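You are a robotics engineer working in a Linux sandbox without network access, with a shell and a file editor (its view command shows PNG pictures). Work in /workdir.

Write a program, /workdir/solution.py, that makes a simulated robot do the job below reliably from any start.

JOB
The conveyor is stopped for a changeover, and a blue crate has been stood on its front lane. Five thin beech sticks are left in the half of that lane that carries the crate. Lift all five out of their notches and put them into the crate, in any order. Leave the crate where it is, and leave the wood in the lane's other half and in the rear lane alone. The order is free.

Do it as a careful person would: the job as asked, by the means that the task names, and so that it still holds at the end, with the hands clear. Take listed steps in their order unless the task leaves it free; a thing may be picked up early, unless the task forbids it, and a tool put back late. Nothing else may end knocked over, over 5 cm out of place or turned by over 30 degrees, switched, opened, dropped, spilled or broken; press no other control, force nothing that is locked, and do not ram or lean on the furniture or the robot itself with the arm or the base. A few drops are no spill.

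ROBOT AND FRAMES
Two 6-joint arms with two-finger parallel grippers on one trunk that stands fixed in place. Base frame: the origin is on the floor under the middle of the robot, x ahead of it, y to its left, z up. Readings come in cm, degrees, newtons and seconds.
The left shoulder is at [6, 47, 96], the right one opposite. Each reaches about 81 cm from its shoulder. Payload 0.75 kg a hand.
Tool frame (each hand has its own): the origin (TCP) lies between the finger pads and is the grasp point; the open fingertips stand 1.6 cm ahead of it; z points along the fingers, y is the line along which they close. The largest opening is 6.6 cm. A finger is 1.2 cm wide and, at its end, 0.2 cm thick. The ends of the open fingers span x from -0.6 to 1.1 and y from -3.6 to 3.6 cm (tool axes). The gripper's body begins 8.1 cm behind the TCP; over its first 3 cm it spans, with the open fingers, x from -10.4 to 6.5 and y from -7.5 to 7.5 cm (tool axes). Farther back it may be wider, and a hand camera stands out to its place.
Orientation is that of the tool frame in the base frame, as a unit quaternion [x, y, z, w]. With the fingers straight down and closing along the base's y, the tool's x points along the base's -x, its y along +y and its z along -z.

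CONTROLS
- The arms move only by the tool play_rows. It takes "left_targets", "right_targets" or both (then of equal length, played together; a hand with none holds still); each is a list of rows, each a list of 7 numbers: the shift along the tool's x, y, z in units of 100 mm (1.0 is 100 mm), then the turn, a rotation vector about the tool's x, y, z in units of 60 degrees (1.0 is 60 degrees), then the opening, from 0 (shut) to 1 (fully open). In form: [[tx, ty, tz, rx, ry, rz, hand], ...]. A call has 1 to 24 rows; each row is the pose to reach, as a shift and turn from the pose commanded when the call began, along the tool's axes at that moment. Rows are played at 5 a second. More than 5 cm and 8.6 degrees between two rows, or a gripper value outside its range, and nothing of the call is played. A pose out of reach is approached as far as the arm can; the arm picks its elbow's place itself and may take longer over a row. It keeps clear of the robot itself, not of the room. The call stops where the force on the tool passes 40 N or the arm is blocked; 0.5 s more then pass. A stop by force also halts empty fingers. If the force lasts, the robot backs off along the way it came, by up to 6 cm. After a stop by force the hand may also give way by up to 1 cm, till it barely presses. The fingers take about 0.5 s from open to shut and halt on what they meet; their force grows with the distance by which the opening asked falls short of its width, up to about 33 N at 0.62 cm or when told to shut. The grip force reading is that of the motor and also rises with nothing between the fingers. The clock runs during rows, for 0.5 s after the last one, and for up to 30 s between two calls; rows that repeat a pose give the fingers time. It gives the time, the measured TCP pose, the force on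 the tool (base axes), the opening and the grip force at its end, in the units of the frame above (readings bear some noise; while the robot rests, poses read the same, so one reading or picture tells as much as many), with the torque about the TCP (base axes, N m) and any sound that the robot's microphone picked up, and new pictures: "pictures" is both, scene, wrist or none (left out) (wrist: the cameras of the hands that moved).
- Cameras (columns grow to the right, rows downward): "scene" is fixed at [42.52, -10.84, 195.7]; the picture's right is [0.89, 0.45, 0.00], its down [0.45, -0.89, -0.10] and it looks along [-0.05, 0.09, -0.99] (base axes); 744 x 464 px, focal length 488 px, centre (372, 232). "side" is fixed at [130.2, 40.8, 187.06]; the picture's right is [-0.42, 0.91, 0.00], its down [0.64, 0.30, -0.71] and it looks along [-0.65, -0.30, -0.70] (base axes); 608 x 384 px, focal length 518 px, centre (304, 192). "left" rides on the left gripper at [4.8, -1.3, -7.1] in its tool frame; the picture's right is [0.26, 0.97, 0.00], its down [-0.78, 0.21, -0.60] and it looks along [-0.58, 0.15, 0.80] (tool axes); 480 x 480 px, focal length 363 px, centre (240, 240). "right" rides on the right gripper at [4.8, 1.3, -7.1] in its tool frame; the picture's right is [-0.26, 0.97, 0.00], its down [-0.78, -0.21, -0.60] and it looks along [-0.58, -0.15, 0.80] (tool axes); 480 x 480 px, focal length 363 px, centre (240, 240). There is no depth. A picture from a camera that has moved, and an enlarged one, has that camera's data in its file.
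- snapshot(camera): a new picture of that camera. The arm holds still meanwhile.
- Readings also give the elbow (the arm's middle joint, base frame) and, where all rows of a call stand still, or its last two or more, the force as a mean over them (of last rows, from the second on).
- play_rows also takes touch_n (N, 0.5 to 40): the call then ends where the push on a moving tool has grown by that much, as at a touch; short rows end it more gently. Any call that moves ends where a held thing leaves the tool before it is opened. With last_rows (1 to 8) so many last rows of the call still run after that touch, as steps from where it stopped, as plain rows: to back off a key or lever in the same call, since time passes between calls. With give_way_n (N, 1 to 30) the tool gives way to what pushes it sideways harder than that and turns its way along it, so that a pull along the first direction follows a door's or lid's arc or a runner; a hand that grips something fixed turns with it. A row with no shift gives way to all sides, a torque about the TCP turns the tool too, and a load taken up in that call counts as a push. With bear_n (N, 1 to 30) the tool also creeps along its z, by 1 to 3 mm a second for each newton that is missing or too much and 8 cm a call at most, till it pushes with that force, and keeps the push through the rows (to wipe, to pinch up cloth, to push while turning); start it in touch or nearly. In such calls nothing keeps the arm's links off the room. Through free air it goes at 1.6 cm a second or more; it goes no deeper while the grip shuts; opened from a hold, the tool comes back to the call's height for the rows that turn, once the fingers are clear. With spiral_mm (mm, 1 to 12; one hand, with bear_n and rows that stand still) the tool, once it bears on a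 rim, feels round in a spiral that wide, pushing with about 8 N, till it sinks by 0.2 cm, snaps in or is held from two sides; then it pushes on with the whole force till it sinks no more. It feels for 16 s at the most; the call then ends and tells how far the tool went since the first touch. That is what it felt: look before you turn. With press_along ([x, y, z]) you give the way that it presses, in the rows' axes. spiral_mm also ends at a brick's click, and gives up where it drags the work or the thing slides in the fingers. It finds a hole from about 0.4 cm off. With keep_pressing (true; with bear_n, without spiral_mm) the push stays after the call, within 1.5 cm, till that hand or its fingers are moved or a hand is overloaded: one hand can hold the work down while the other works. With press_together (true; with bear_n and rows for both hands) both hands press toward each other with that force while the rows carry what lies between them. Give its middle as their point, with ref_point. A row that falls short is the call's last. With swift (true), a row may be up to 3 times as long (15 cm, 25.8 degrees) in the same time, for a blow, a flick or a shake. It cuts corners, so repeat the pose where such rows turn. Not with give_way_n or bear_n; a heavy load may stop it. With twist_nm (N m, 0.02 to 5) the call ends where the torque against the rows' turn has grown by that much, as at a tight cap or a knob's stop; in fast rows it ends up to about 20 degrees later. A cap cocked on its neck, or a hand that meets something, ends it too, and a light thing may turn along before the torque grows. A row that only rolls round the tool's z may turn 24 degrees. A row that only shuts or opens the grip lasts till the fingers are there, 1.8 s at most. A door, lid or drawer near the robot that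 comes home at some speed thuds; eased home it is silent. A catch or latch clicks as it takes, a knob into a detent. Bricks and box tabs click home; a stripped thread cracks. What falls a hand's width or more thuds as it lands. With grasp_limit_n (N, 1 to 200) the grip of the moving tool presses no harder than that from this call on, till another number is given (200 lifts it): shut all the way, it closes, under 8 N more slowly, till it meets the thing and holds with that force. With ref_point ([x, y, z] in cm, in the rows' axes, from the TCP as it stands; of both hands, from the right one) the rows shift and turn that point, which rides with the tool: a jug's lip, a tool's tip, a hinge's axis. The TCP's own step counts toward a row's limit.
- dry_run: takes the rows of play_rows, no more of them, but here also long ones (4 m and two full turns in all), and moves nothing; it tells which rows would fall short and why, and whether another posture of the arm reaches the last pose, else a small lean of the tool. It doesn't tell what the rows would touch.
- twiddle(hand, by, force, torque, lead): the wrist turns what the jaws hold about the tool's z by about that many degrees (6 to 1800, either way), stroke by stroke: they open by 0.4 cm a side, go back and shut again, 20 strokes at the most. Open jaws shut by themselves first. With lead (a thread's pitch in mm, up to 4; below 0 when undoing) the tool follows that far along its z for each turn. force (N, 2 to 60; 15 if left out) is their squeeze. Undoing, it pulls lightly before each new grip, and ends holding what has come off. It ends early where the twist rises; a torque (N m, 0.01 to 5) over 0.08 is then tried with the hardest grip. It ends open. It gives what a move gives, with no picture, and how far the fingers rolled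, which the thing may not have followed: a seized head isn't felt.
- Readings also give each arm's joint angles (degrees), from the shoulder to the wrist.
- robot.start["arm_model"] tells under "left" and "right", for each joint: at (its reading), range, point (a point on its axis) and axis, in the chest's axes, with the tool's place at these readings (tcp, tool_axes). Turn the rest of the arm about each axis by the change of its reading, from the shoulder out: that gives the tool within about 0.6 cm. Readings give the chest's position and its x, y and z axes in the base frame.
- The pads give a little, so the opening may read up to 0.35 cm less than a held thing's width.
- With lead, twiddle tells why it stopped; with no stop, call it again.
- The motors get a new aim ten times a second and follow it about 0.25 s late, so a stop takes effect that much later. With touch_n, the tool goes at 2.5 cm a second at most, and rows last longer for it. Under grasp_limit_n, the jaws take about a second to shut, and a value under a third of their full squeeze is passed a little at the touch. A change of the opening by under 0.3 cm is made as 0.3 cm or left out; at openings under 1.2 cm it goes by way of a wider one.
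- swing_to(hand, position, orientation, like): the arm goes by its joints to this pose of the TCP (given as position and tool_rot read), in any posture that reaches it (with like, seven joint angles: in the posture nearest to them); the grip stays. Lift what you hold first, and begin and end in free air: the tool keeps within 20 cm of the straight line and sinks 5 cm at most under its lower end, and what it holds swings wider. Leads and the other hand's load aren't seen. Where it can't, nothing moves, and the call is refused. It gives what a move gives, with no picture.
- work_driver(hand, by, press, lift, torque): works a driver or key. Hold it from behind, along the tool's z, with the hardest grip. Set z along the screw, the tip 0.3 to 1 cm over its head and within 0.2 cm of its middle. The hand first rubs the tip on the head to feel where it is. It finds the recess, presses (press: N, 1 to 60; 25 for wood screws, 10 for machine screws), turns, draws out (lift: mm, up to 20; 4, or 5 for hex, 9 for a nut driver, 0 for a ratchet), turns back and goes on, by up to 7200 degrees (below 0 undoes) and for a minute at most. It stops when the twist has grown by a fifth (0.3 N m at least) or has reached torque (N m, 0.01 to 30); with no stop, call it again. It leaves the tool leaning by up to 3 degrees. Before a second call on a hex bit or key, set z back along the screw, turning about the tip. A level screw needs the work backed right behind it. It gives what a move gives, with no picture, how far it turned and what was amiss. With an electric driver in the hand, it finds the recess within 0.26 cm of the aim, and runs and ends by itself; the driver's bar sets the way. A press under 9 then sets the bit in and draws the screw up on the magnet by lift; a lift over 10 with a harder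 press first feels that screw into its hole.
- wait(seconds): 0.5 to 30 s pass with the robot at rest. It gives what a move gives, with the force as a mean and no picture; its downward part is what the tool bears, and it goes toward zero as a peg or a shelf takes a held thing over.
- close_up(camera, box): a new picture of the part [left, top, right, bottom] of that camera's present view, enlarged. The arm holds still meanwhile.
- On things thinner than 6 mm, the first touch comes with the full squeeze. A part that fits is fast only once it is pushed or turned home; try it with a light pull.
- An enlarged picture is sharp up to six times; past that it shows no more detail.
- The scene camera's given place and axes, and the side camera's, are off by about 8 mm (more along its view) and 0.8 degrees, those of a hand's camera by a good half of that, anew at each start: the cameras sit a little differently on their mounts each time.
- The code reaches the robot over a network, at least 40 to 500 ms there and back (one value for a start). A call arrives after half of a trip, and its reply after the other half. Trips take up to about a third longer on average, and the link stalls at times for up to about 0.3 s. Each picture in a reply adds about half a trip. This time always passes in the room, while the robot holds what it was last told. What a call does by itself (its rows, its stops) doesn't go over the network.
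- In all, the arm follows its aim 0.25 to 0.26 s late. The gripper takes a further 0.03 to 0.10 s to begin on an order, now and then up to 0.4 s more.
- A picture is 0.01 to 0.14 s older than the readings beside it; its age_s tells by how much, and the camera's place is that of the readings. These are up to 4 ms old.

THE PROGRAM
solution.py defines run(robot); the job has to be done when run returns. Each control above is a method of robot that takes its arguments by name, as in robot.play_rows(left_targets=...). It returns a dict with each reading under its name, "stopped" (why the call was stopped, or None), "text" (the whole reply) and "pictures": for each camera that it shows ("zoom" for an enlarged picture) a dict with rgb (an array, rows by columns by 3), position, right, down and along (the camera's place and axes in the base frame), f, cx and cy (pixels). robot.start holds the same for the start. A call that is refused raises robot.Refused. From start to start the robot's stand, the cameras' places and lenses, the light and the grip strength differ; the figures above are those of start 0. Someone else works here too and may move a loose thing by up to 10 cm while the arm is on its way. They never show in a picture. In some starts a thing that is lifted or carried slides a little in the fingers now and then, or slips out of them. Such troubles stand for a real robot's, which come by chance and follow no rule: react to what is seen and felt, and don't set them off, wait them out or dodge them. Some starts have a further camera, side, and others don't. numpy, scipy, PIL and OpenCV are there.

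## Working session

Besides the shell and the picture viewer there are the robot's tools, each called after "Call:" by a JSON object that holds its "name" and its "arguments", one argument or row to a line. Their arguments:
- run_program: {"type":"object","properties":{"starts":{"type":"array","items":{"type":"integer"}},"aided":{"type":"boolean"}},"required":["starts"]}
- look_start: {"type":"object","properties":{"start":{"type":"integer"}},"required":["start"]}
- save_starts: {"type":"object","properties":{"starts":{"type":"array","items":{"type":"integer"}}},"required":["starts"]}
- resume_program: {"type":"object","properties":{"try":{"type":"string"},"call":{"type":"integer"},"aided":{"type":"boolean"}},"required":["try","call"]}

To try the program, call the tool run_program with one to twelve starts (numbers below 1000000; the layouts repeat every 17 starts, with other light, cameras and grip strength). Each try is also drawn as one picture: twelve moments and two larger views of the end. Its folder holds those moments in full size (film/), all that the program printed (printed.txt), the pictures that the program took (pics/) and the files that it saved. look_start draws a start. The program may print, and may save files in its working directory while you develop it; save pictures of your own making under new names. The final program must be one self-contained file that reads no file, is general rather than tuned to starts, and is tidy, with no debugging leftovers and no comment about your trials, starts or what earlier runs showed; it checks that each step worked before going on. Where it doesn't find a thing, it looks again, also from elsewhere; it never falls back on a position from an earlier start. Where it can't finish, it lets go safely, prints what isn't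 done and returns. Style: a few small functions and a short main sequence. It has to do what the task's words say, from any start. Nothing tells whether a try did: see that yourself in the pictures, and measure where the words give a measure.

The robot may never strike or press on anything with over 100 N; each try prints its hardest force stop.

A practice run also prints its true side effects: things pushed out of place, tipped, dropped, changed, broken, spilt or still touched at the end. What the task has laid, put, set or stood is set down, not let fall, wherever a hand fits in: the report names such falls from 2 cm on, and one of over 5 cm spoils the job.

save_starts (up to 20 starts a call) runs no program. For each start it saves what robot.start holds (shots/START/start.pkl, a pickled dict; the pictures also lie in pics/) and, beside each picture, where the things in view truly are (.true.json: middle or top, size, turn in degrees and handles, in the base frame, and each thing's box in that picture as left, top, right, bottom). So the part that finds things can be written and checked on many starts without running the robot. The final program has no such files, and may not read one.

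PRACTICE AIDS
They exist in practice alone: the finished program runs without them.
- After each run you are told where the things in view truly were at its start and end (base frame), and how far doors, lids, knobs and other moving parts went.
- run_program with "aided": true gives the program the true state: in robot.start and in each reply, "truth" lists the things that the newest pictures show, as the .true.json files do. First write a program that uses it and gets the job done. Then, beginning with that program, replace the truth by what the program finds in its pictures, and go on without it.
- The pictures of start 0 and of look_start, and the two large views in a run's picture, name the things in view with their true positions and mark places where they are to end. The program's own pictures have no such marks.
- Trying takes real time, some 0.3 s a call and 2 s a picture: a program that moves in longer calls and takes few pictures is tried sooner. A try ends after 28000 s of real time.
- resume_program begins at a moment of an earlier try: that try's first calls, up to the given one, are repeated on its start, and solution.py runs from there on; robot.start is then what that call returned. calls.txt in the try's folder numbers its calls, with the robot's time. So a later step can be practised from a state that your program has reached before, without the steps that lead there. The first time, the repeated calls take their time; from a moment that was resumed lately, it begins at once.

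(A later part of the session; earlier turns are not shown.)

View /workdir/v/scenes0.png

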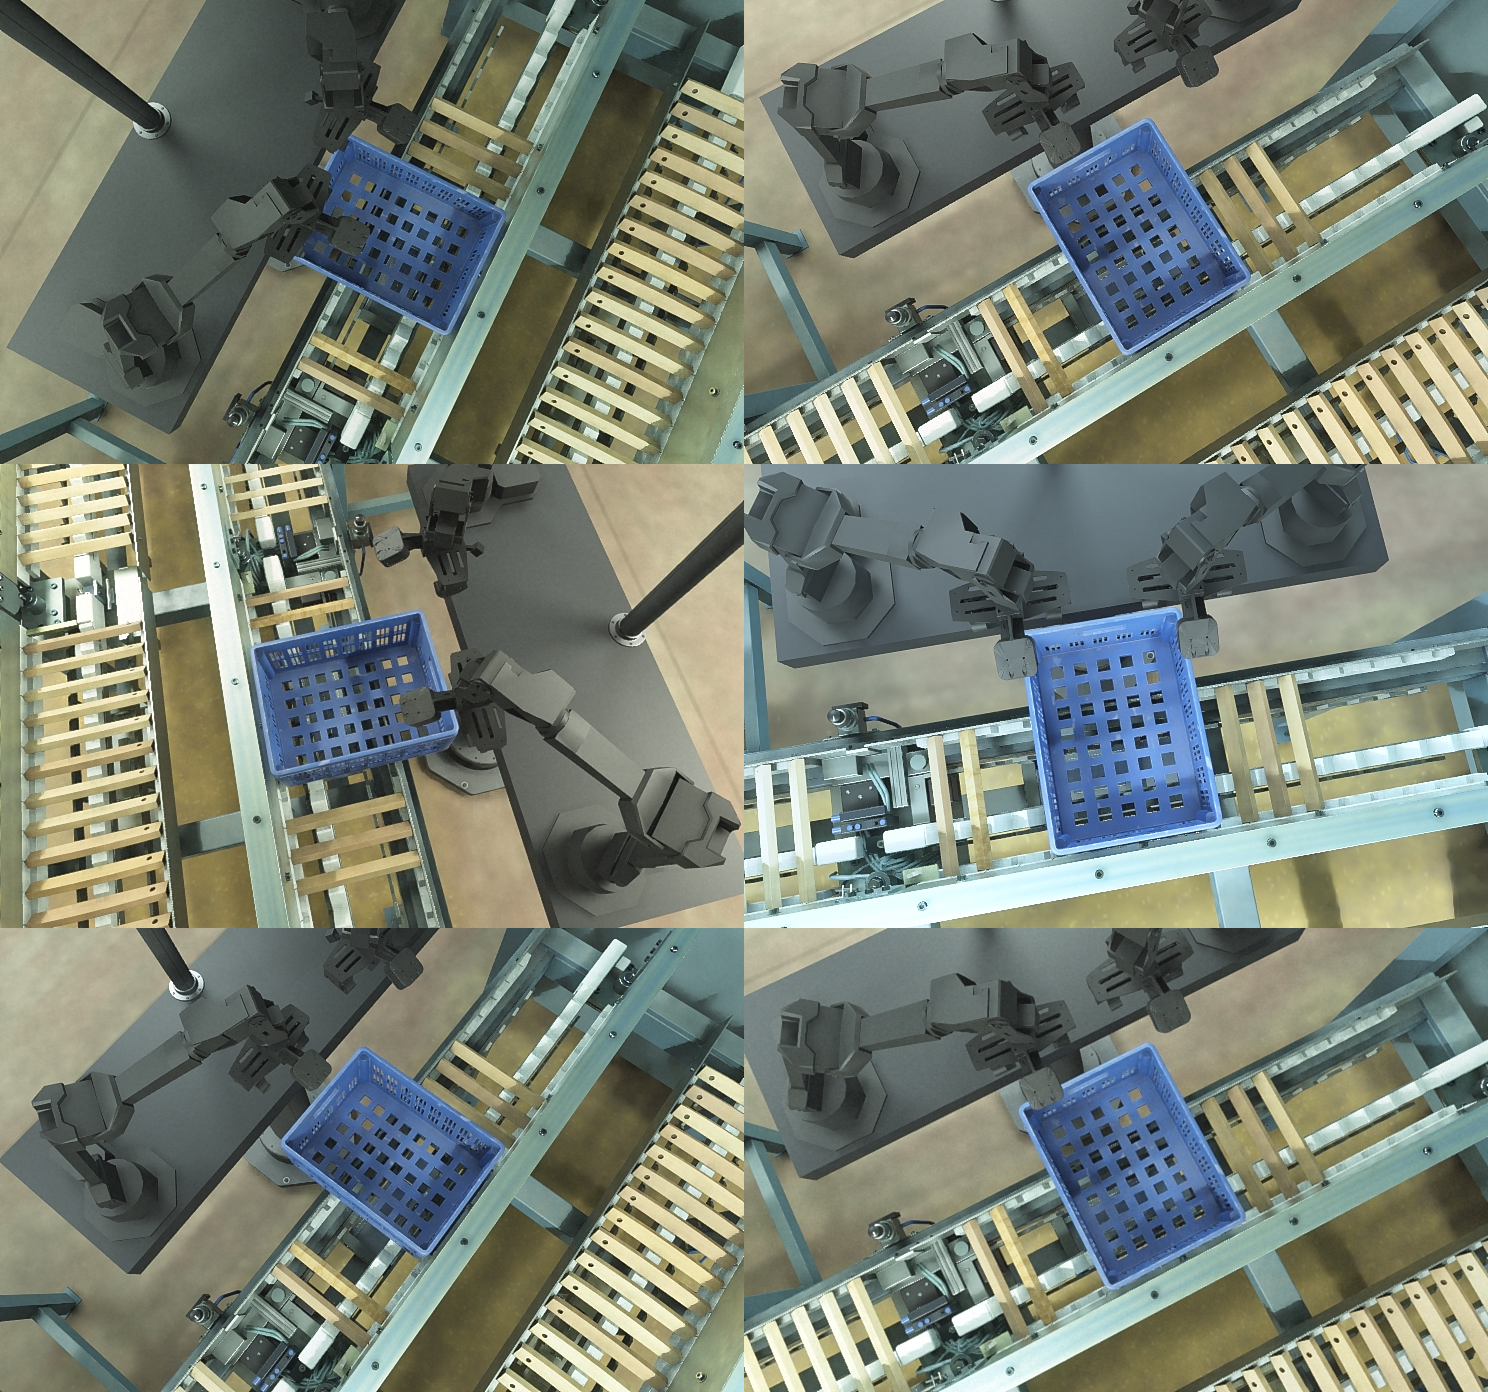

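View /workdir/v/side0.png

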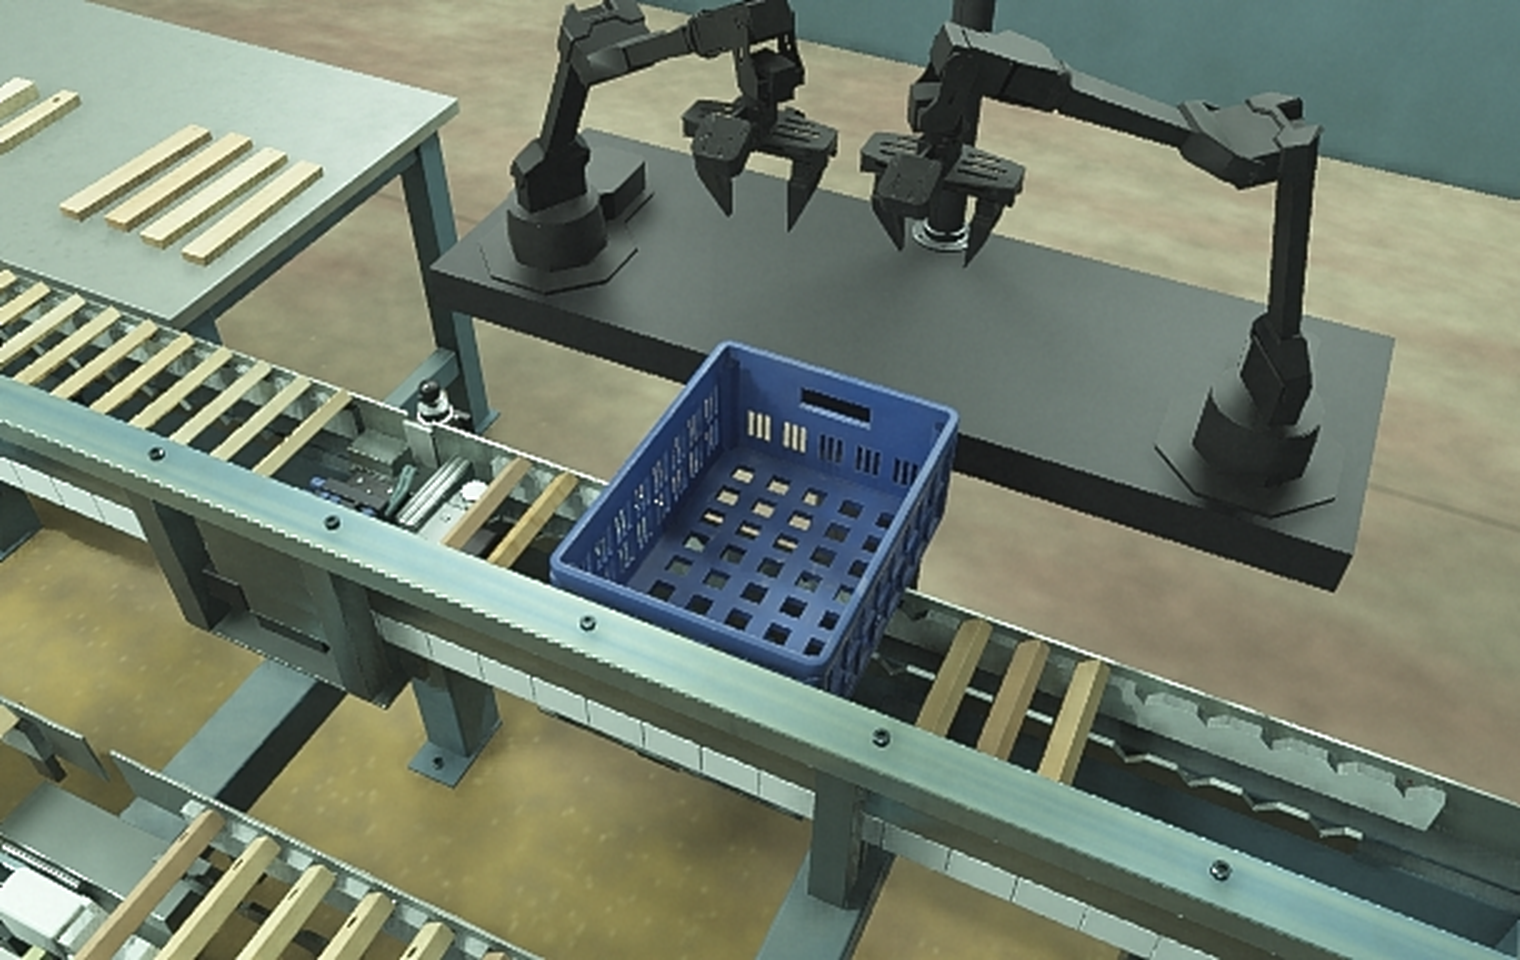

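```bash
cd /workdir; mkdir -p dev; cat > dev/lib.py <<'EOF'
import numpy as np, pickle, os
from scipy.spatial.transform import Rotation as Rot

DOWN = np.diag([-1.0, 1.0, -1.0])
def orient(roll=0, pitch=0, yaw=0):
    # roll: fingers swing toward +y; pitch: fingers swing toward +x
    return Rot.from_euler('z', yaw, degrees=True).as_matrix() @ Rot.from_euler('x', roll, degrees=True).as_matrix() @ Rot.from_euler('y', -pitch, degrees=True).as_matrix() @ DOWN

class Arm:
    def __init__(s, robot, side):
        s.robot, s.side = robot, side
        s.last = robot.start
        s.hand = 1.0
    def pose(s):
        return np.array(s.last[s.side+'_position']), Rot.from_quat(s.last[s.side+'_tool_rot']).as_matrix()
    def rows(s, p, R, step=3.0, turn=6.0):
        p0, R0 = s.pose()
        d = R0.T @ (np.array(p, float) - p0); w = Rot.from_matrix(R0.T @ R).as_rotvec(degrees=True)
        n = max(1, int(np.ceil(max(np.linalg.norm(d)/step, np.linalg.norm(w)/turn))))
        return [[*(d*k/n/10), *(w*k/n/60), s.hand] for k in range(1, n+1)]
    def play(s, rows, **kw):
        s.last = s.robot.play_rows(**{s.side+'_targets': [[float(v) for v in r] for r in rows]}, **kw)
        return s.last
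    def go(s, p, R, step=3.0, **kw):
        rows = s.rows(p, R, step)
        while len(rows) > 24:
            s.play(rows[:20]); rows = s.rows(p, R, step)
        r = s.play(rows, **kw)
        q, Q = s.pose()
        print(s.side, 'go', np.round(p,1), 'err', np.round(q-p,2), np.round(Rot.from_matrix(Q@R.T).as_rotvec(degrees=True),1), 'F', r[s.side+'_force'], 'w', r[s.side+'_gripper_width'], r['stopped'], r[s.side+'_joint angles'], 't', r['time_s'])
        return r
    def grip(s, v, **kw):
        s.hand = v
        r = s.play([[0]*6+[v]]*2, **kw)
        print(s.side,'grip',v,r[s.side+'_gripper_width'],r[s.side+'_finger_force'],r[s.side+'_position'],r[s.side+'_force'])
        return r
EOF
cat > dev/p1.py <<'EOF'
def run(robot):
    T = robot.start['truth']
    print(T)
    L, Rr = Arm(robot,'left'), Arm(robot,'right')
    log=[]
    things = T if isinstance(T,list) else T['scene']
    st = sorted([t['centre'] for t in things if 'stretcher' in t['name']], key=lambda c:c[1])
    print(st)
    c = np.array(st[-2])
    log.append(robot.close_up(camera='scene', box=[400,80,560,220]))
    log.append(robot.close_up(camera='side', box=[340,230,500,350]))
    log.append(robot.close_up(camera='side', box=[140,150,280,250]))
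    log.append(L.go(c+[-5,0,30], orient(), pictures='wrist'))
    print(L.last['text'])
    log.append(L.go(c+[-5,2,20], orient(0,-20), pictures='wrist'))
    log.append(L.go(c+[-3,0,12], orient(), pictures='wrist'))
    log.append(L.go(c+[-3,0,6], orient(), pictures='wrist'))
    log.append(L.go(c+[-3,0,6], orient(), pictures='both'))
    log.append(L.go(c+[-3,0,6], orient(0,20), pictures='both'))
    log.append(L.go(c+[-3,12,10], orient(-30,0), pictures='both'))
    log.append(L.go(c+[-3,0,30], orient(0,0), pictures='none'))
    c = np.array(st[0])
    Rr.last=L.last
    log.append(Rr.go(c+[-5,3,30], orient(), pictures='wrist'))
    log.append(Rr.go(c+[-3,0,12], orient(), pictures='wrist'))
    log.append(Rr.go(c+[-3,0,6], orient(), pictures='both'))
    Rr.grip(0.5, pictures='wrist'); log.append(Rr.last)
    Rr.grip(0.0, pictures='wrist'); log.append(Rr.last)
    pickle.dump(log, open('log.pkl','wb'))
EOF
cat dev/lib.py dev/p1.py > solution.py
```

```text
(no output)
```

Call:
{"name": "run_program", "arguments": {
  "starts": [0],
  "aided": true
}}

```text
start 0: the program ran to its end; ended at 23 s after 16 calls; force stops 0; side effects: none; picture: runs/002_start0/film.png
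truly, at the start (base frame, cm): thin beech stretcher middle [49.5, 25.1, 72.5], turned 0.0 degrees; good crate top [42.0, 1.5, 75.0], turned 0.0 degrees; thin beech stretcher middle [49.6, 31.8, 72.5], turned 0.0 degrees; thin beech stretcher middle [49.4, 38.6, 72.5], turned 0.0 degrees; stained beech stretcher middle [49.4, -28.8, 72.5], turned 0.0 degrees; thin beech stretcher middle [49.6, -35.6, 72.5], turned 0.0 degrees; blue crate middle [42.0, 1.5, 82.3], turned 0.0 degrees
truly, at the end (base frame, cm): thin beech stretcher middle [49.5, 25.1, 72.5], turned 0.0 degrees; good crate top [42.0, 1.5, 75.0], turned 0.0 degrees; thin beech stretcher middle [49.6, 31.8, 72.5], turned 0.0 degrees; thin beech stretcher middle [49.4, 38.6, 72.5], turned 0.0 degrees; stained beech stretcher middle [49.4, -28.8, 72.5], turned 0.0 degrees; thin beech stretcher middle [49.6, -35.6, 72.5], turned 0.0 degrees; white plastic chip middle [61.9, -42.7, 73.8], turned -78.0 degrees; pressure knob middle [27.5, -55.7, 70.5], turned to 1440.0 degrees (shut 0.0, open 1440.0); short beech rail middle [49.5, -63.8, 72.8], turned 0.0 degrees; short beech rail middle [49.6, -70.5, 72.8], turned 0.0 degrees; blue crate middle [42.0, 1.5, 82.3], turned 0.0 degrees; beam lift middle [50.4, -3.7, 57.1], slid to -0.0 (shut 0.0, open 6.1); short beech rail middle [49.5, -77.2, 72.8], turned 0.0 degrees; walking beam middle [50.4, 8.4, 66.2], slid to 0.0 (shut 0.0, open 6.7)
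truly, parts that move: walking beam slides from 0 (shut) to 67 (open) mm: 0 at the start, 0 to 0 on the way, 0 at the end; beam lift slides from 0 (shut) to 61 (open) mm: -0 at the start, -0 to -0 on the way, -0 at the end; pressure knob turns from 0 (shut) to 1440 (open) degrees: 1440 at the start, 1440 to 1440 on the way, 1440 at the end
5]]
left go [ 44.6  31.8 102.5] err [-0.21 -0.04  0.61] [-0.5  0.1  0. ] F [-7.1, 3.2, -0.3] w 6.6 None [21.5, 10.5, 0.0, 82.1, 0.4, 87.4, 21.4] t 2.9
time_s: 2.9
left_position: [44.39, 31.76, 103.11]
left_tool_rot: [0.0, 1.0, -0.004, -0.001]
left_force: [-7.1, 3.2, -0.3]
left_wrist_torque: [0.24, 0.38, 0.06]
left_gripper_width: 6.6
left_finger_force: 0.0
left_joint angles: [21.5, 10.5, 0.0, 82.1, 0.4, 87.4, 21.4]
left_elbow: [16.51, 42.89, 124.4]
right_position: [28.19, -7.05, 114.16]
right_tool_rot: [0.0, 1.0, -0.006, -0.003]
right_force: [-8.5, -16.9, -12.9]
right_wrist_torque: [0.38, -0.06, 0.07]
right_gripper_width: 6.6
right_finger_force: 0.0
right_joint angles: [61.0, 29.5, 0.0, 30.7, 0.0, 120.7, 60.9]
right_elbow: [15.69, -29.59, 119.18]
left joints allow a turn about the tool's z of: [190.0, -150.0]
chest position: [0.0, 0.01, 96.01]
chest axes: [[1.0, 0.0, 0.0], [0.0, 1.0, 0.0], [0.0, 0.0, 1.0]]
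left go [44.6 33.8 92.5] err [ 0.07  0.13 -0.26] [-0.2 -0.4 -0.1] F [-19.2, 5.7, -3.0] w 6.6 None [16.0, 26.4, 0.0, 81.4, 5.5, 91.1, 15.1] t 4.4
left go [46.6 31.8 84.5] err [ 0.15 -0.06 -0.6 ] [-0.1  1.1  0.2] F [9.2, -2.7, 0.9] w 6.6 None [20.3, 26.5, 0.0, 96.5, 0.6, 58.0, 20.2] t 5.8
left go [46.6 31.8 78.5] err [ 0.35 -0.13  0.9 ] [ 0.  -1.1 -0.2] F [4.0, -0.9, 5.5] w 6.6 None [20.7, 30.7, 0.0, 99.5, -0.5, 48.8, 20.8] t 6.8
left go [46.6 31.8 78.5] err [-0.09 -0.08 -0.13] [ 0.  -0.2  0. ] F [0.3, 0.6, 4.3] w 6.6 None [20.7, 31.8, 0.0, 100.1, 0.0, 47.9, 20.7] t 8.0
left go [46.6 31.8 78.5] err [-0.48  0.47 -1.55] [0.7 2.3 0.5] F [13.4, -5.7, -8.2] w 6.6 None [23.8, 27.4, 0.0, 115.4, -20.7, 22.7, 42.2] t 9.5
left go [46.6 43.8 82.5] err [-0.25 -0.4   1.04] [-0.6 -1.6 -0.4] F [-13.8, -4.1, 2.2] w 6.6 None [-9.3, 25.0, 0.0, 106.7, 36.5, 58.3, -32.6] t 11.6
left go [ 46.6  31.8 102.5] err [ 0.29  0.31 -0.3 ] [-0.2 -0.1 -0.1] F [-15.8, 7.1, -7.0] w 6.6 None [19.9, 14.9, 0.0, 77.5, 0.2, 87.4, 19.8] t 13.9
right go [ 44.6 -32.6 102.5] err [-0.09  0.11 -0.05] [ 0.6  0.  -0.1] F [5.2, 1.9, 5.8] w 6.6 None [20.4, 10.2, 0.0, 83.8, 0.6, 85.9, 20.4] t 16.7
right go [ 46.6 -35.6  84.5] err [0.14 0.09 0.44] [ 0.5 -0.3  0.1] F [1.8, 1.6, 5.3] w 6.6 None [15.5, 22.8, 0.0, 100.4, 0.6, 56.4, 15.1] t 18.7
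right go [ 46.6 -35.6  78.5] err [ 0.07 -0.08 -0.07] [0.  0.  0.3] F [3.6, 0.9, 4.9] w 6.6 None [15.5, 30.3, 0.0, 102.7, 0.0, 47.0, 15.2] t 20.0
right grip 0.5 3.31 0.0 [46.68, -35.7, 78.3] [1.7, 1.4, 4.9]
right grip 0.0 0.0 26.2 [46.57, -35.75, 78.19] [-4.8, -0.2, 3.8]
```

```bash
cd /workdir; ls runs/002_start0 runs/002_start0/pics; head -c 1500 runs/002_start0/printed.txt; cat runs/002_start0/calls.txt; cat > dev/mont.py <<'EOF'
import sys
from PIL import Image, ImageDraw
def mont(files, out, cols=3, w=None):
    ims=[Image.open(f).convert('RGB') if isinstance(f,str) else Image.fromarray(f) for f in files]
    if w: ims=[i.resize((w,int(i.height*w/i.width)),Image.LANCZOS) for i in ims]
    W=max(i.width for i in ims); H=max(i.height for i in ims)
    M=Image.new('RGB',(W*cols,H*((len(ims)+cols-1)//cols)))
    for j,i in enumerate(ims):
        if isinstance(files[j],str): ImageDraw.Draw(i).text((3,3),files[j].split('/')[-1],fill=(255,0,255))
        M.paste(i,((j%cols)*W,(j//cols)*H))
    M.save(out)
if __name__=='__main__':
    mont(sys.argv[4:], sys.argv[1], int(sys.argv[2]), int(sys.argv[3]) or None)
EOF
python3 dev/mont.py v/a.png 2 0 runs/002_start0/pics/*zoom*.png; python3 dev/mont.py v/b.png 3 0 runs/002_start0/pics/0{0[4-9],1?}_left.png
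```

```text
runs/002_start0:
calls.txt
film
film.png
log.pkl
pics
printed.txt
solution.py

runs/002_start0/pics:
000_left.json
000_left.png
000_right.json
000_right.png
000_scene.json
000_scene.png
000_side.json
000_side.png
001_zoom.json
001_zoom.png
002_zoom.json
002_zoom.png
003_zoom.json
003_zoom.png
004_left.json
004_left.png
005_left.json
005_left.png
006_left.json
006_left.png
008_left.json
008_left.png
009_left.json
009_left.png
009_scene.json
009_scene.png
010_left.json
010_left.png
010_scene.json
010_scene.png
011_left.json
011_left.png
011_scene.json
011_scene.png
013_right.json
013_right.png
015_right.json
015_right.png
016_right.json
016_right.png
016_scene.json
016_scene.png
017_right.json
017_right.png
018_right.json
018_right.png
[{'name': 'thin beech stretcher', 'centre': [49.5, 25.1, 72.5], 'size': [28.0, 3.2, 1.9], 'yaw': 0.0, 'tilt': 45, 'foot_top_z': [70.7, 74.3]}, {'name': 'good crate', 'top': [42.0, 1.5, 75.0], 'size': [36.2, 26.2], 'yaw': 0.0}, {'name': 'thin beech stretcher', 'centre': [49.6, 31.8, 72.5], 'size': [28.0, 3.2, 1.9], 'yaw': 0.0, 'tilt': 45, 'foot_top_z': [70.7, 74.3]}, {'name': 'thin beech stretcher', 'centre': [49.4, 38.6, 72.5], 'size': [28.0, 3.2, 1.9], 'yaw': 0.0, 'tilt': 45, 'foot_top_z': [70.7, 74.3]}, {'name': 'stained beech stretcher', 'centre': [49.4, -28.8, 72.5], 'size': [28.0, 3.2, 1.9], 'yaw': 0.0, 'tilt': 45, 'foot_top_z': [70.7, 74.3]}, {'name': 'thin beech stretcher', 'centre': [49.6, -35.6, 72.5], 'size': [28.0, 3.2, 1.9], 'yaw': 0.0, 'tilt': 45, 'foot_top_z': [70.7, 74.3]}, {'name': 'blue crate', 'centre': [42.0, 1.5, 82.3], 'size': [40.0, 30.0, 17.0], 'yaw': 0.0, 'tilt': 0, 'foot_top_z': [73.8, 90.8], 'handles': [[22.5, 1.5, 89.3], [61.5, 1.5, 89.3]]}]
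[[49.6, -35.6, 72.5], [49.4, -28.8, 72.5], [49.5, 25.1, 72.5], [49.6, 31.8, 72.5], [49.4, 38.6, 72.5]]
left go [ 44.6  31.8 102.5] err [-0.21 -0.04  0.61] [-0.5  0.1  0. ] F [-7.1, 3.2, -0.3] w 6.6 None [21.5, 10.5, 0.0, 82.1, 0.4, 87.4, 21.4] t 2.9
time_s: 2.9
left_position: [44.39, 31.76, 103.11]
left_tool_rot: [0.0, 1.0, -0.004, -0.001]
left_force: [-7.1, 3.2, -0.3]
left_wrist_torque: [0.24, 0.38, 0.06]
left_gripper_width: 6.6
left_finger_force: 0.0
left_joint angles: [21.5, 10.5, 0.0, 82.1, 0.4, 87.4, 21.4]
1 0.1 s close_up
2 0.2 s close_up
3 0.3 s close_up
4 2.9 s play_rows
5 4.4 s play_rows
6 5.8 s play_rows
7 6.8 s play_rows
8 8.0 s play_rows
9 9.5 s play_rows
10 11.6 s play_rows
11 13.9 s play_rows
12 16.7 s play_rows
13 18.7 s play_rows
14 20.0 s play_rows
15 21.2 s play_rows
16 22.4 s play_rows
```

View /workdir/v/a.png

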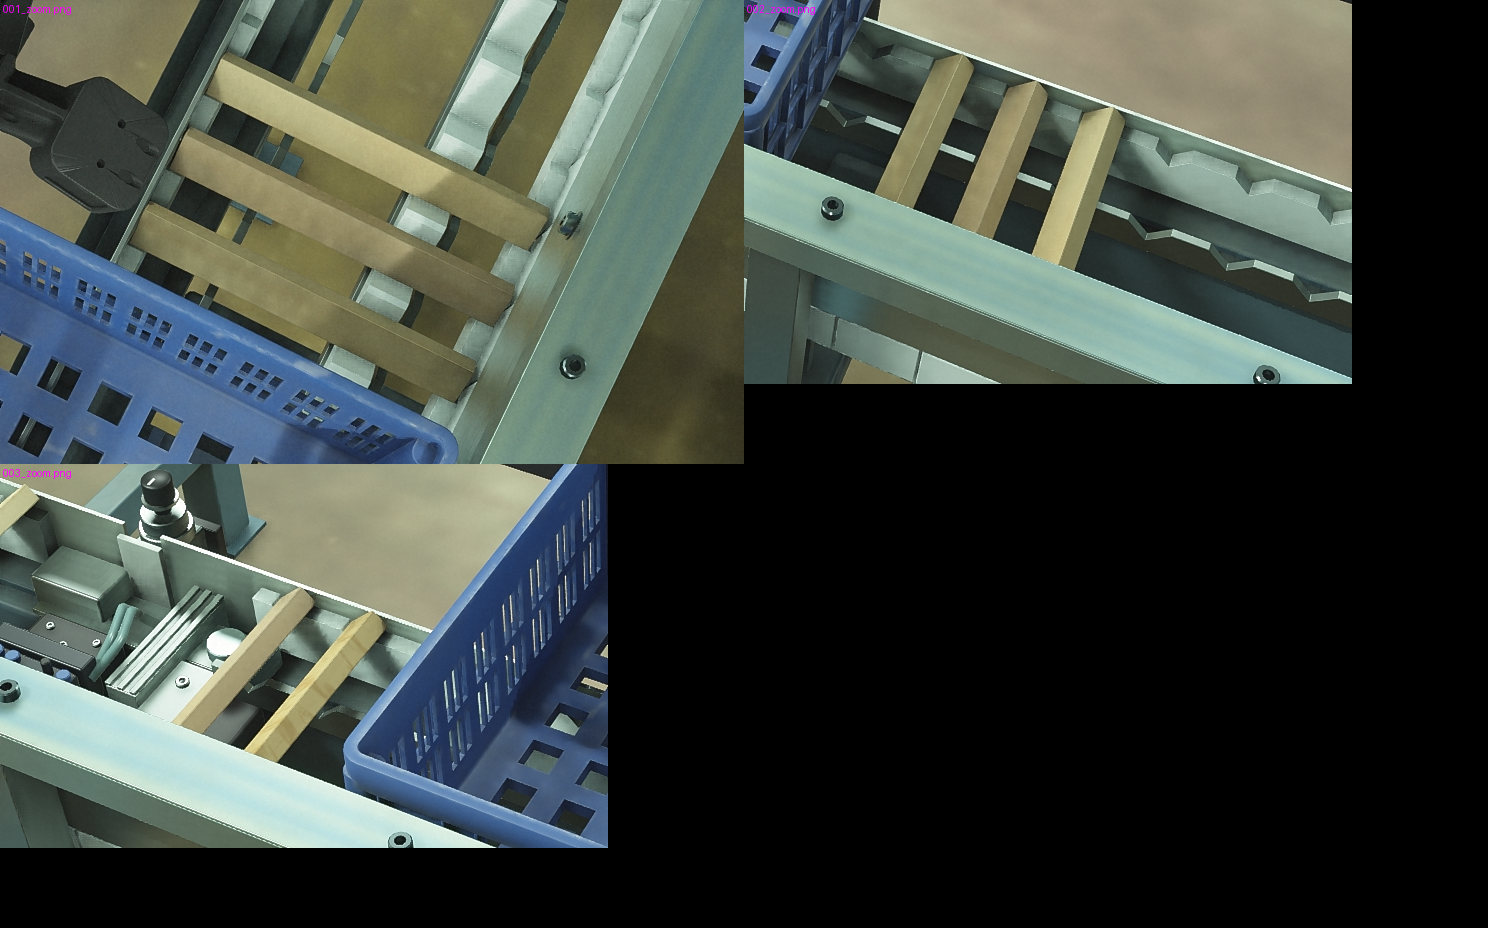

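View /workdir/v/b.png

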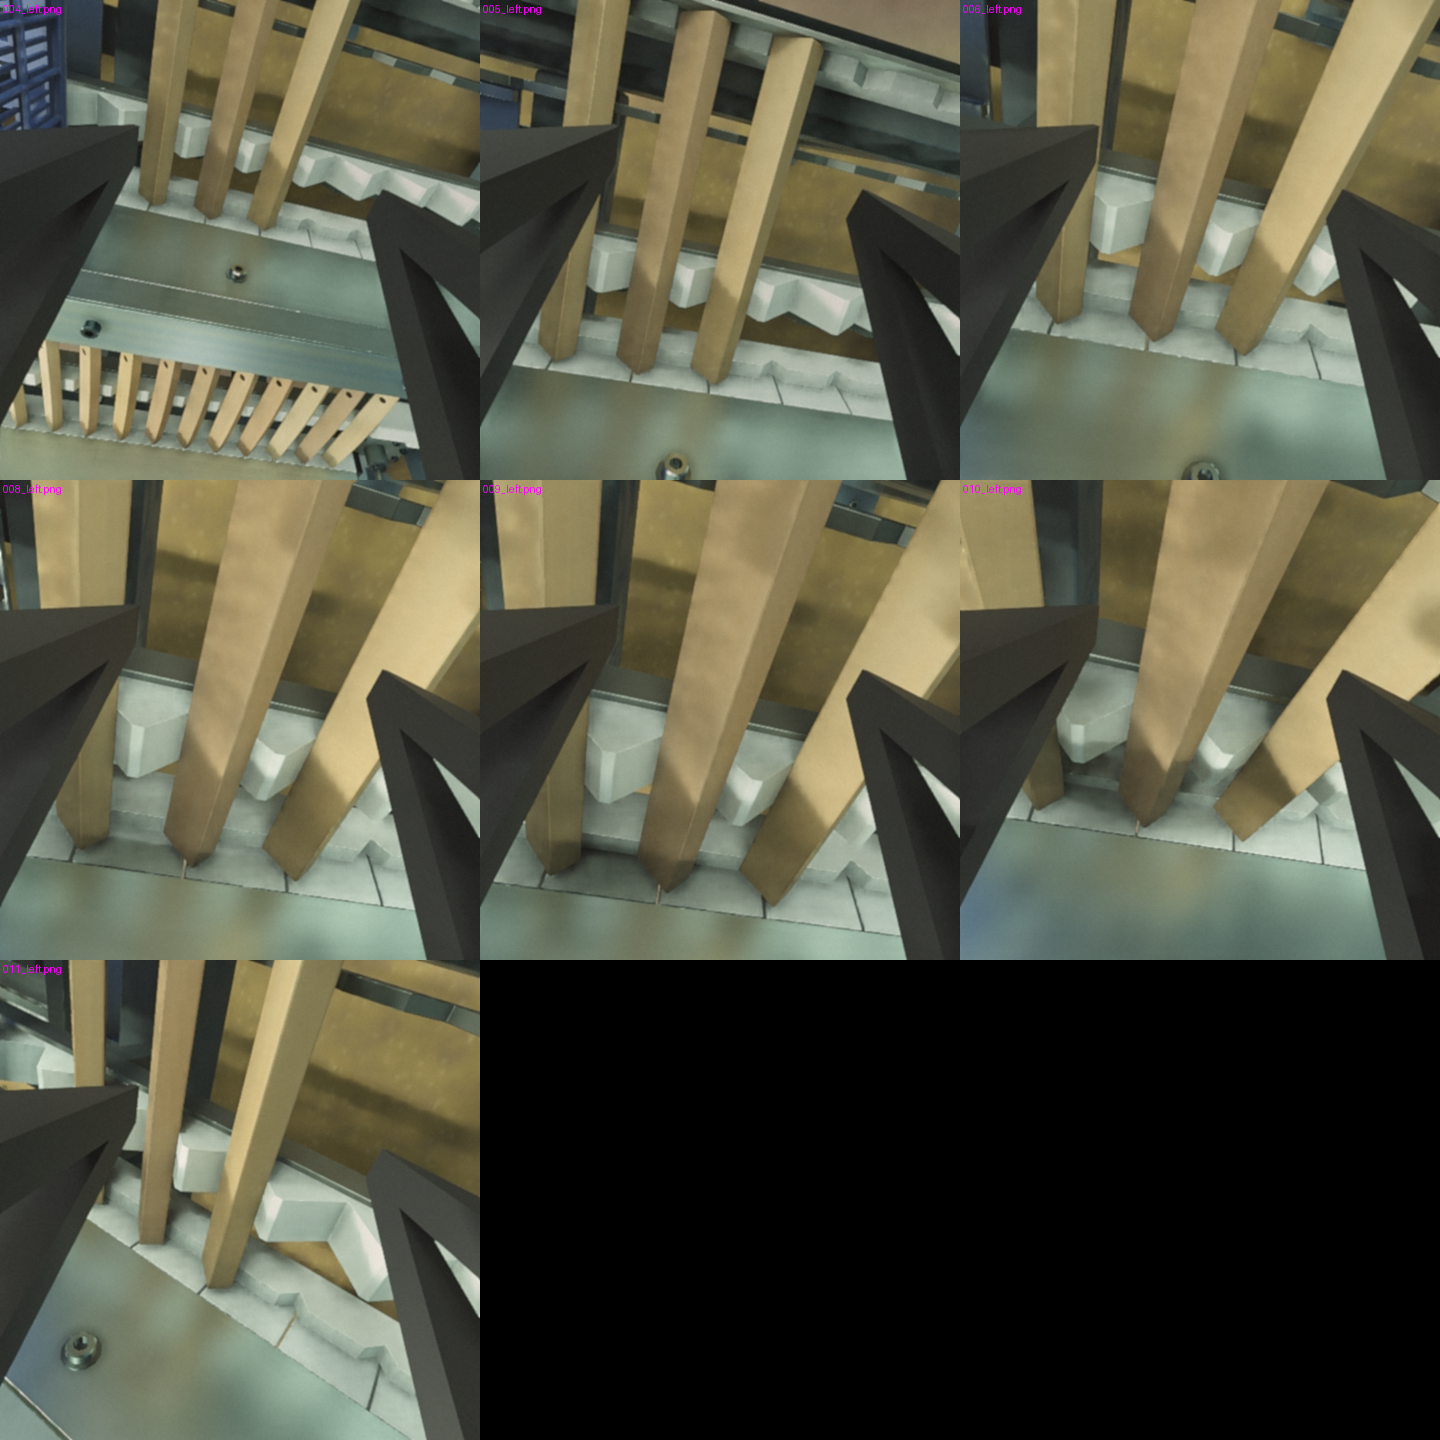

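```bash
cd /workdir; cat > dev/lib.py <<'EOF'
import numpy as np, pickle, os
from scipy.spatial.transform import Rotation as Rot

DOWN = np.diag([-1.0, 1.0, -1.0])
def orient(roll=0, pitch=0, yaw=0):
    # roll: fingers swing toward +y; pitch: fingers swing toward +x
    return Rot.from_euler('z', yaw, degrees=True).as_matrix() @ Rot.from_euler('x', roll, degrees=True).as_matrix() @ Rot.from_euler('y', -pitch, degrees=True).as_matrix() @ DOWN
LOG=[]
def keep(tag, r):
    LOG.append((tag, r)); return r
class Arm:
    def __init__(s, robot, side):
        s.robot, s.side = robot, side
        s.last = robot.start
        s.hand = 1.0
        s.p, s.R = s.pose()
    def pose(s):
        return np.array(s.last[s.side+'_position']), Rot.from_quat(s.last[s.side+'_tool_rot']).as_matrix()
    def rows(s, p, R, step=3.0, turn=6.0):
        p0, R0 = s.p, s.R
        d = R0.T @ (np.array(p, float) - p0); w = Rot.from_matrix(R0.T @ R).as_rotvec(degrees=True)
        n = max(1, int(np.ceil(max(np.linalg.norm(d)/step, np.linalg.norm(w)/turn))))
        n = min(n, 24)
        return [[*(d*k/n/10), *(w*k/n/60), s.hand] for k in range(1, n+1)]
    def play(s, rows, **kw):
        s.last = s.robot.play_rows(**{s.side+'_targets': [[float(v) for v in r] for r in rows]}, **kw)
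        return s.last
    def go(s, p, R, step=3.0, tag='', **kw):
        p=np.array(p,float)
        r = s.play(s.rows(p, R, step), **kw)
        q, Q = s.pose()
        s.p, s.R = (q, Q) if r['stopped'] else (p, R)
        print(s.side, tag, np.round(p,1), 'err', np.round(q-p,2), np.round(Rot.from_matrix(Q@R.T).as_rotvec(degrees=True),1), 'F', r[s.side+'_force'], 'w', r[s.side+'_gripper_width'], r['stopped'], r[s.side+'_joint angles'][3], 't', r['time_s'], [k for k in r['text'].split('\n') if 'sound' in k or 'short' in k])
        if r.get('pictures'): keep(s.side+' '+tag, r)
        return r
    def grip(s, v, **kw):
        s.hand = v
        r = s.play([[0]*6+[v]]*2, **kw)
        print(s.side,'grip',v,r[s.side+'_gripper_width'],r[s.side+'_finger_force'],r[s.side+'_position'],r[s.side+'_force'],r['stopped'])
        if r.get('pictures'): keep(s.side+' grip', r)
        return r
EOF
cat > dev/p2.py <<'EOF'
def truth(robot):
    r = keep('scene', robot.snapshot(camera='scene'))
    T = r['truth']
    st = [t for t in T if 'stretcher' in t['name']]
    cr = [t for t in T if t['name']=='blue crate'][0]
    print('TRUTH', [(t['centre'],t['yaw'],t['tilt']) for t in st], cr['centre'], cr['yaw'])
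    return st, cr
def run(robot):
    arms = {s:Arm(robot,s) for s in ('left','right')}
    home = {'left':[22,38,108],'right':[22,-38,108]}
    for s,a in arms.items(): a.go(home[s], orient(), 4.5, 'home')
    slots={'left':[0,4.2,2.0,2,2,2,2],'right':[-4.2,-2.0,-2,-2,-2,-2]}
    for it in range(7):
        st, cr = truth(robot)
        cc = np.array(cr['centre'])
        out = [t for t in st if abs(t['centre'][1]-cc[1])>15 and t['centre'][2]>60]
        if not out: break
        t = max(out, key=lambda t:t['centre'][1]) if any(t['centre'][1]>cc[1] for t in out) else min(out,key=lambda t:t['centre'][1])
        c = np.array(t['centre']); side = 'left' if c[1]>cc[1] else 'right'; a = arms[side]; sg = 1 if side=='left' else -1
        R = orient(0,15,t['yaw'])
        g = c+[-1.5,0,0]
        a.hand=1.0
        a.go(g+[-5,0,22], R, 4.5, 'over', pictures='wrist')
        a.go(g+[0,0,6], R, 3, 'hover', pictures='wrist')
        T=[u for u in a.last['truth'] if 'stretcher' in u['name']]
        u=min(T,key=lambda u:np.linalg.norm(np.array(u['centre'])-c))
        if np.linalg.norm(np.array(u['centre'])-c)>0.5:
            print('MOVED',c,u); a.go(g+[-5,0,22], R, 4.5); a.go(home[side], orient(), 4.5, 'home'); continue
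        a.go(g, R, 1.5, 'down', pictures='wrist')
        a.grip(0, pictures='wrist')
        a.go(g+[0,0,4], R, 1.5, 'lift', pictures='wrist')
        a.go(g+[-5,0,25], R, 3, 'up', pictures='wrist')
        if a.last[side+'_gripper_width']>1:
            st, cr = truth(robot); cc = np.array(cr['centre'])
            p = np.array([cc[0]-3, cc[1]+slots[side].pop(0), 97.5])
            R2 = R
            for roll in (0,5,10,15):
                R2 = orient(-sg*roll,15,cr['yaw'])
                if np.linalg.norm(p*[1,1,0]+[0,0,77]-20*R2[:,2]-[6,47*sg,96])<59: break
            print('roll',roll)
            a.go(p, R2, 3, 'carry', pictures='wrist')
            if a.last[side+'_gripper_width']>1:
                a.go(p+[0,0,-14], R2, 3, 'in', pictures='wrist')
                a.go(p*[1,1,0]+[0,0,75], R2, 0.5, 'land', touch_n=8, pictures='wrist')
                a.grip(0.8, pictures='wrist')
                a.go(p+[0,0,3], R2, 3, 'out', pictures='wrist')
        a.hand=1.0
        a.go(home[side], orient(), 4.5, 'home')
    truth(robot)
    pickle.dump(LOG, open('log.pkl','wb'))
EOF
cat dev/lib.py dev/p2.py > solution.py
```

```text
(no output)
```

Call:
{"name": "run_program", "arguments": {
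  "starts": [0],
  "aided": true
}}

```text
start 0: the program crashed; ended at 4 s after 3 calls; force stops 0; side effects: none; picture: runs/003_start0/film.png
truly, at the start (base frame, cm): thin beech stretcher middle [49.5, 25.1, 72.5], turned 0.0 degrees; good crate top [42.0, 1.5, 75.0], turned 0.0 degrees; thin beech stretcher middle [49.6, 31.8, 72.5], turned 0.0 degrees; thin beech stretcher middle [49.4, 38.6, 72.5], turned 0.0 degrees; stained beech stretcher middle [49.4, -28.8, 72.5], turned 0.0 degrees; thin beech stretcher middle [49.6, -35.6, 72.5], turned 0.0 degrees; blue crate middle [42.0, 1.5, 82.3], turned 0.0 degrees
truly, at the end (base frame, cm): thin beech stretcher middle [49.5, 25.1, 72.5], turned 0.0 degrees; good crate top [42.0, 1.5, 75.0], turned 0.0 degrees; thin beech stretcher middle [49.6, 31.8, 72.5], turned 0.0 degrees; thin beech stretcher middle [49.4, 38.6, 72.5], turned 0.0 degrees; stained beech stretcher middle [49.4, -28.8, 72.5], turned 0.0 degrees; thin beech stretcher middle [49.6, -35.6, 72.5], turned 0.0 degrees; pressure knob middle [27.5, -55.7, 70.5], turned to 1440.0 degrees (shut 0.0, open 1440.0)
truly, parts that move: pressure knob turns from 0 (shut) to 1440 (open) degrees: 1440 at the start, 1440 to 1440 on the way, 1440 at the end
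left home [ 22.  38. 108.] err [ 0.1  -0.07  0.09] [-0.2  0.2 -0.1] F [9.2, -4.8, 7.8] w 6.6 None 115.9 t 2.0 []
right home [ 22. -38. 108.] err [ 0.29  0.07 -0.15] [0.6 0.1 0.1] F [6.7, 6.2, 5.1] w 6.6 None 116.3 t 4.3 []
Traceback (most recent call last):
  File "solution.py", line 55, in run
    st, cr = truth(robot)
             ~~~~~^^^^^^^
  File "solution.py", line 46, in truth
    cr = [t for t in T if t['name']=='blue crate'][0]
         ~~~~~~~~~~~~~~~~~~~~~~~~~~~~~~~~~~~~~~~~~^^^
IndexError: list index out of range
```

View /workdir/runs/003_start0/film.png

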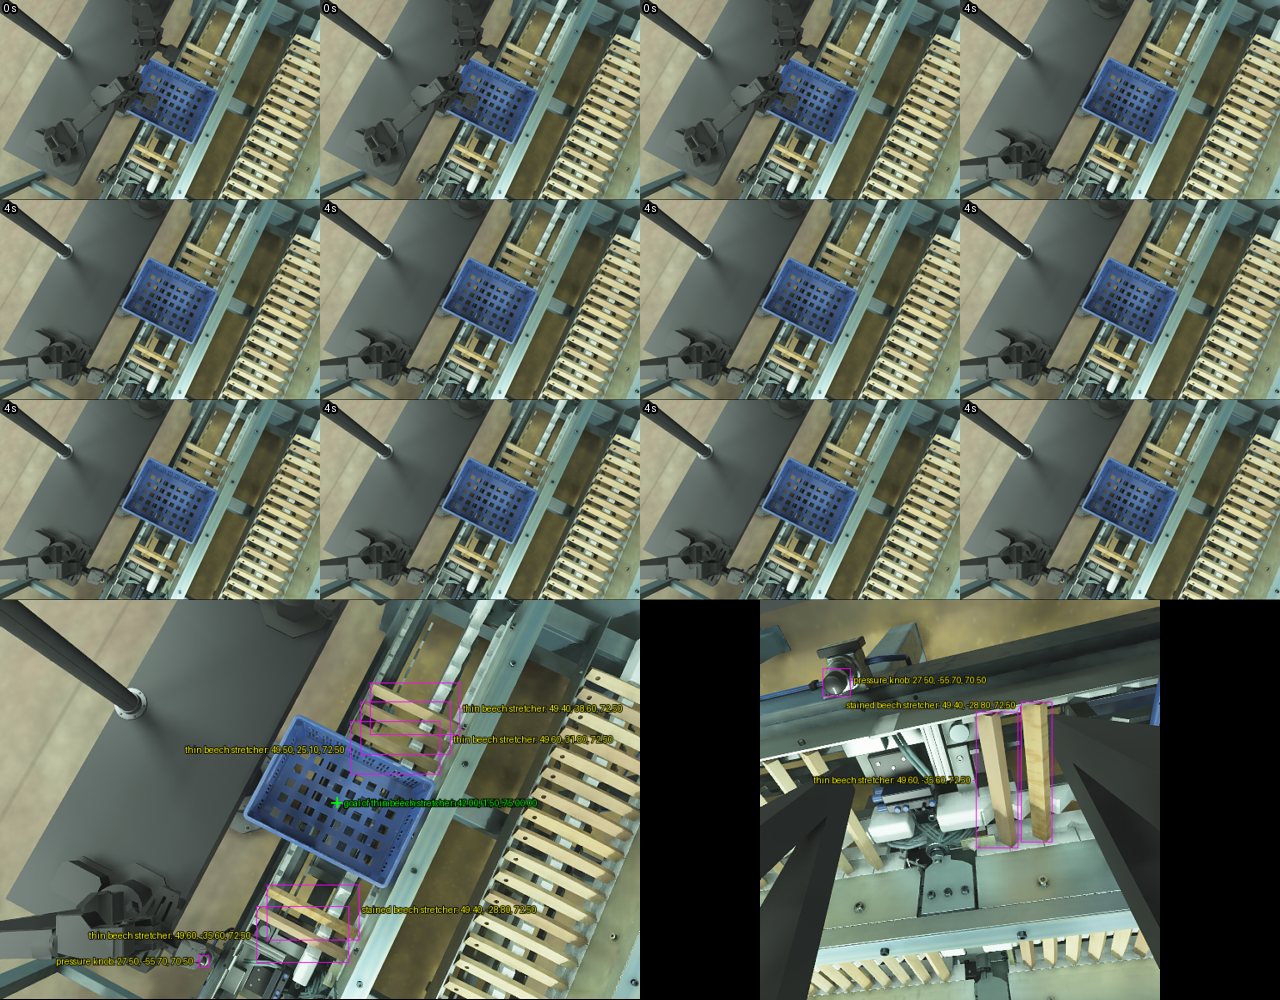

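```bash
cd /workdir; sed -i "s/cr = \[t for t in T if t\['name'\]=='blue crate'\]\[0\]/cr = [t for t in T if t['name']=='good crate'][0]; cr['centre']=cr['top']/" dev/p2.py; cat dev/lib.py dev/p2.py > solution.py
```

```text
(no output)
```

Call:
{"name": "run_program", "arguments": {
  "starts": [0],
  "aided": true
}}

```text
start 0: the program ran to its end; ended at 124 s after 74 calls; force stops 0; side effects: none; picture: runs/004_start0/film.png
truly, at the start (base frame, cm): thin beech stretcher middle [49.5, 25.1, 72.5], turned 0.0 degrees; good crate top [42.0, 1.5, 75.0], turned 0.0 degrees; thin beech stretcher middle [49.6, 31.8, 72.5], turned 0.0 degrees; thin beech stretcher middle [49.4, 38.6, 72.5], turned 0.0 degrees; stained beech stretcher middle [49.4, -28.8, 72.5], turned 0.0 degrees; thin beech stretcher middle [49.6, -35.6, 72.5], turned 0.0 degrees; blue crate middle [42.0, 1.5, 82.3], turned 0.0 degrees
truly, at the end (base frame, cm): thin beech stretcher middle [41.3, 3.1, 75.9], turned -1.0 degrees; good crate top [42.0, 1.5, 75.0], turned 0.0 degrees; thin beech stretcher middle [41.0, 6.1, 76.6], turned -1.0 degrees; thin beech stretcher middle [41.2, 0.4, 76.6], turned -1.0 degrees; stained beech stretcher middle [40.7, 0.7, 79.8], turned 4.0 degrees; thin beech stretcher middle [41.2, -3.5, 76.6], turned -2.0 degrees; pressure knob middle [27.5, -55.7, 70.5], turned to 1440.0 degrees (shut 0.0, open 1440.0)
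truly, parts that move: pressure knob turns from 0 (shut) to 1440 (open) degrees: 1440 at the start, 1440 to 1440 on the way, 1440 at the end; walking beam slides from 0 (shut) to 67 (open) mm: 0 at the start, 0 to 0 on the way, 0 at the end; beam lift slides from 0 (shut) to 61 (open) mm: -0 at the start, -0 to -0 on the way, -0 at the end
8 0.0 [39.31, -2.42, 79.9] [-6.1, -10.7, -0.8] None
right out [ 39.   -2.7 100.5] err [ 0.14 -0.21 -1.66] [-1.3  1.1 -0.1] F [0.6, 0.5, -7.4] w 5.28 None 49.6 t 98.0 []
right home [ 22. -38. 108.] err [0.14 0.16 0.08] [ 1.  -0.5  0.2] F [6.4, 4.7, 4.5] w 6.6 None 116.2 t 100.5 []
TRUTH [([41.3, 2.9, 75.9], -1.0, 0), ([41.0, 6.1, 76.6], -1.0, 90), ([41.1, 0.3, 76.6], -1.0, 90), ([49.4, -28.8, 72.5], 0.0, 45), ([41.3, -3.0, 76.6], -3.0, 90)] [42.0, 1.5, 75.0] 0.0
right over [ 42.9 -28.8  94.5] err [-0.44 -0.23  0.57] [ 0.8  0.2 -0.1] F [-10.1, -6.2, -0.8] w 6.6 None 107.5 t 102.4 []
right hover [ 47.9 -28.8  78.5] err [-0.32  0.27  0.5 ] [0.8 0.2 0.3] F [-10.9, -4.6, 4.4] w 6.6 None 106.5 t 104.2 []
right down [ 47.9 -28.8  72.5] err [-0.28  0.27  0.41] [0.8 0.1 0.2] F [-8.2, -4.8, 6.8] w 6.6 None 106.2 t 105.6 []
right grip 0 1.75 32.8 [47.91, -29.08, 72.88] [-10.1, -10.0, 7.9] None
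right lift [ 47.9 -28.8  76.5] err [-0.27 -0.06 -1.16] [ 0.   1.1 -0.3] F [12.4, 6.2, -11.8] w 1.73 None 105.8 t 108.2 []
right up [ 42.9 -28.8  97.5] err [-0.35 -0.26 -1.39] [-0.3  1.6 -0.2] F [2.1, -0.6, -9.2] w 1.73 None 104.7 t 110.5 []
TRUTH [([41.3, 2.9, 75.9], -1.0, 0), ([41.0, 6.1, 76.6], -1.0, 90), ([41.1, 0.3, 76.6], -1.0, 90), ([44.1, -28.5, 97.4], 3.0, 84), ([41.3, -3.0, 76.6], -3.0, 90)] [42.0, 1.5, 75.0] 0.0
roll 0
right carry [39.  -0.5 97.5] err [-0.19 -0.32  0.41] [0.2 0.1 0.3] F [-12.3, -21.3, -7.4] w 1.73 None 46.2 t 113.2 []
right in [39.  -0.5 83.5] err [-0.08  0.03  0.86] [ 0.5 -0.1  0.1] F [0.7, 2.0, 3.9] w 1.73 None 62.8 t 114.8 []
right land [39.  -0.5 75. ] err [0.15 0.25 4.91] [ 0.8 -0.6 -0. ] F [-4.6, -8.1, -0.2] w 1.73 stopped in row 12 (right hand): the force on the tool changed by as much as was asked; the commanded pose now lies on the row's line, as far along as the tool got 64.1 t 117.9 []
right grip 0.8 5.23 0.0 [39.14, -0.22, 79.94] [3.9, 9.0, 1.8] None
right out [ 39.   -0.5 100.5] err [-0.06 -0.14 -0.84] [-0.6  0.5  0. ] F [-5.4, -8.6, -7.4] w 5.23 None 37.7 t 121.3 []
right home [ 22. -38. 108.] err [ 0.33 -0.13  0.21] [ 0.9 -0.3  0.3] F [6.7, 3.9, 5.1] w 6.6 None 115.9 t 124.0 []
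TRUTH [([41.3, 3.1, 75.9], -1.0, 0), ([41.0, 6.1, 76.6], -1.0, 90), ([41.2, 0.4, 76.6], -1.0, 90), ([40.7, 0.7, 79.8], 4.0, 90), ([41.2, -3.5, 76.6], -2.0, 90)] [42.0, 1.5, 75.0] 0.0
TRUTH [([41.3, 3.1, 75.9], -1.0, 0), ([41.0, 6.1, 76.6], -1.0, 90), ([41.2, 0.4, 76.6], -1.0, 90), ([40.7, 0.7, 79.8], 4.0, 90), ([41.2, -3.5, 76.6], -2.0, 90)] [42.0, 1.5, 75.0] 0.0
```

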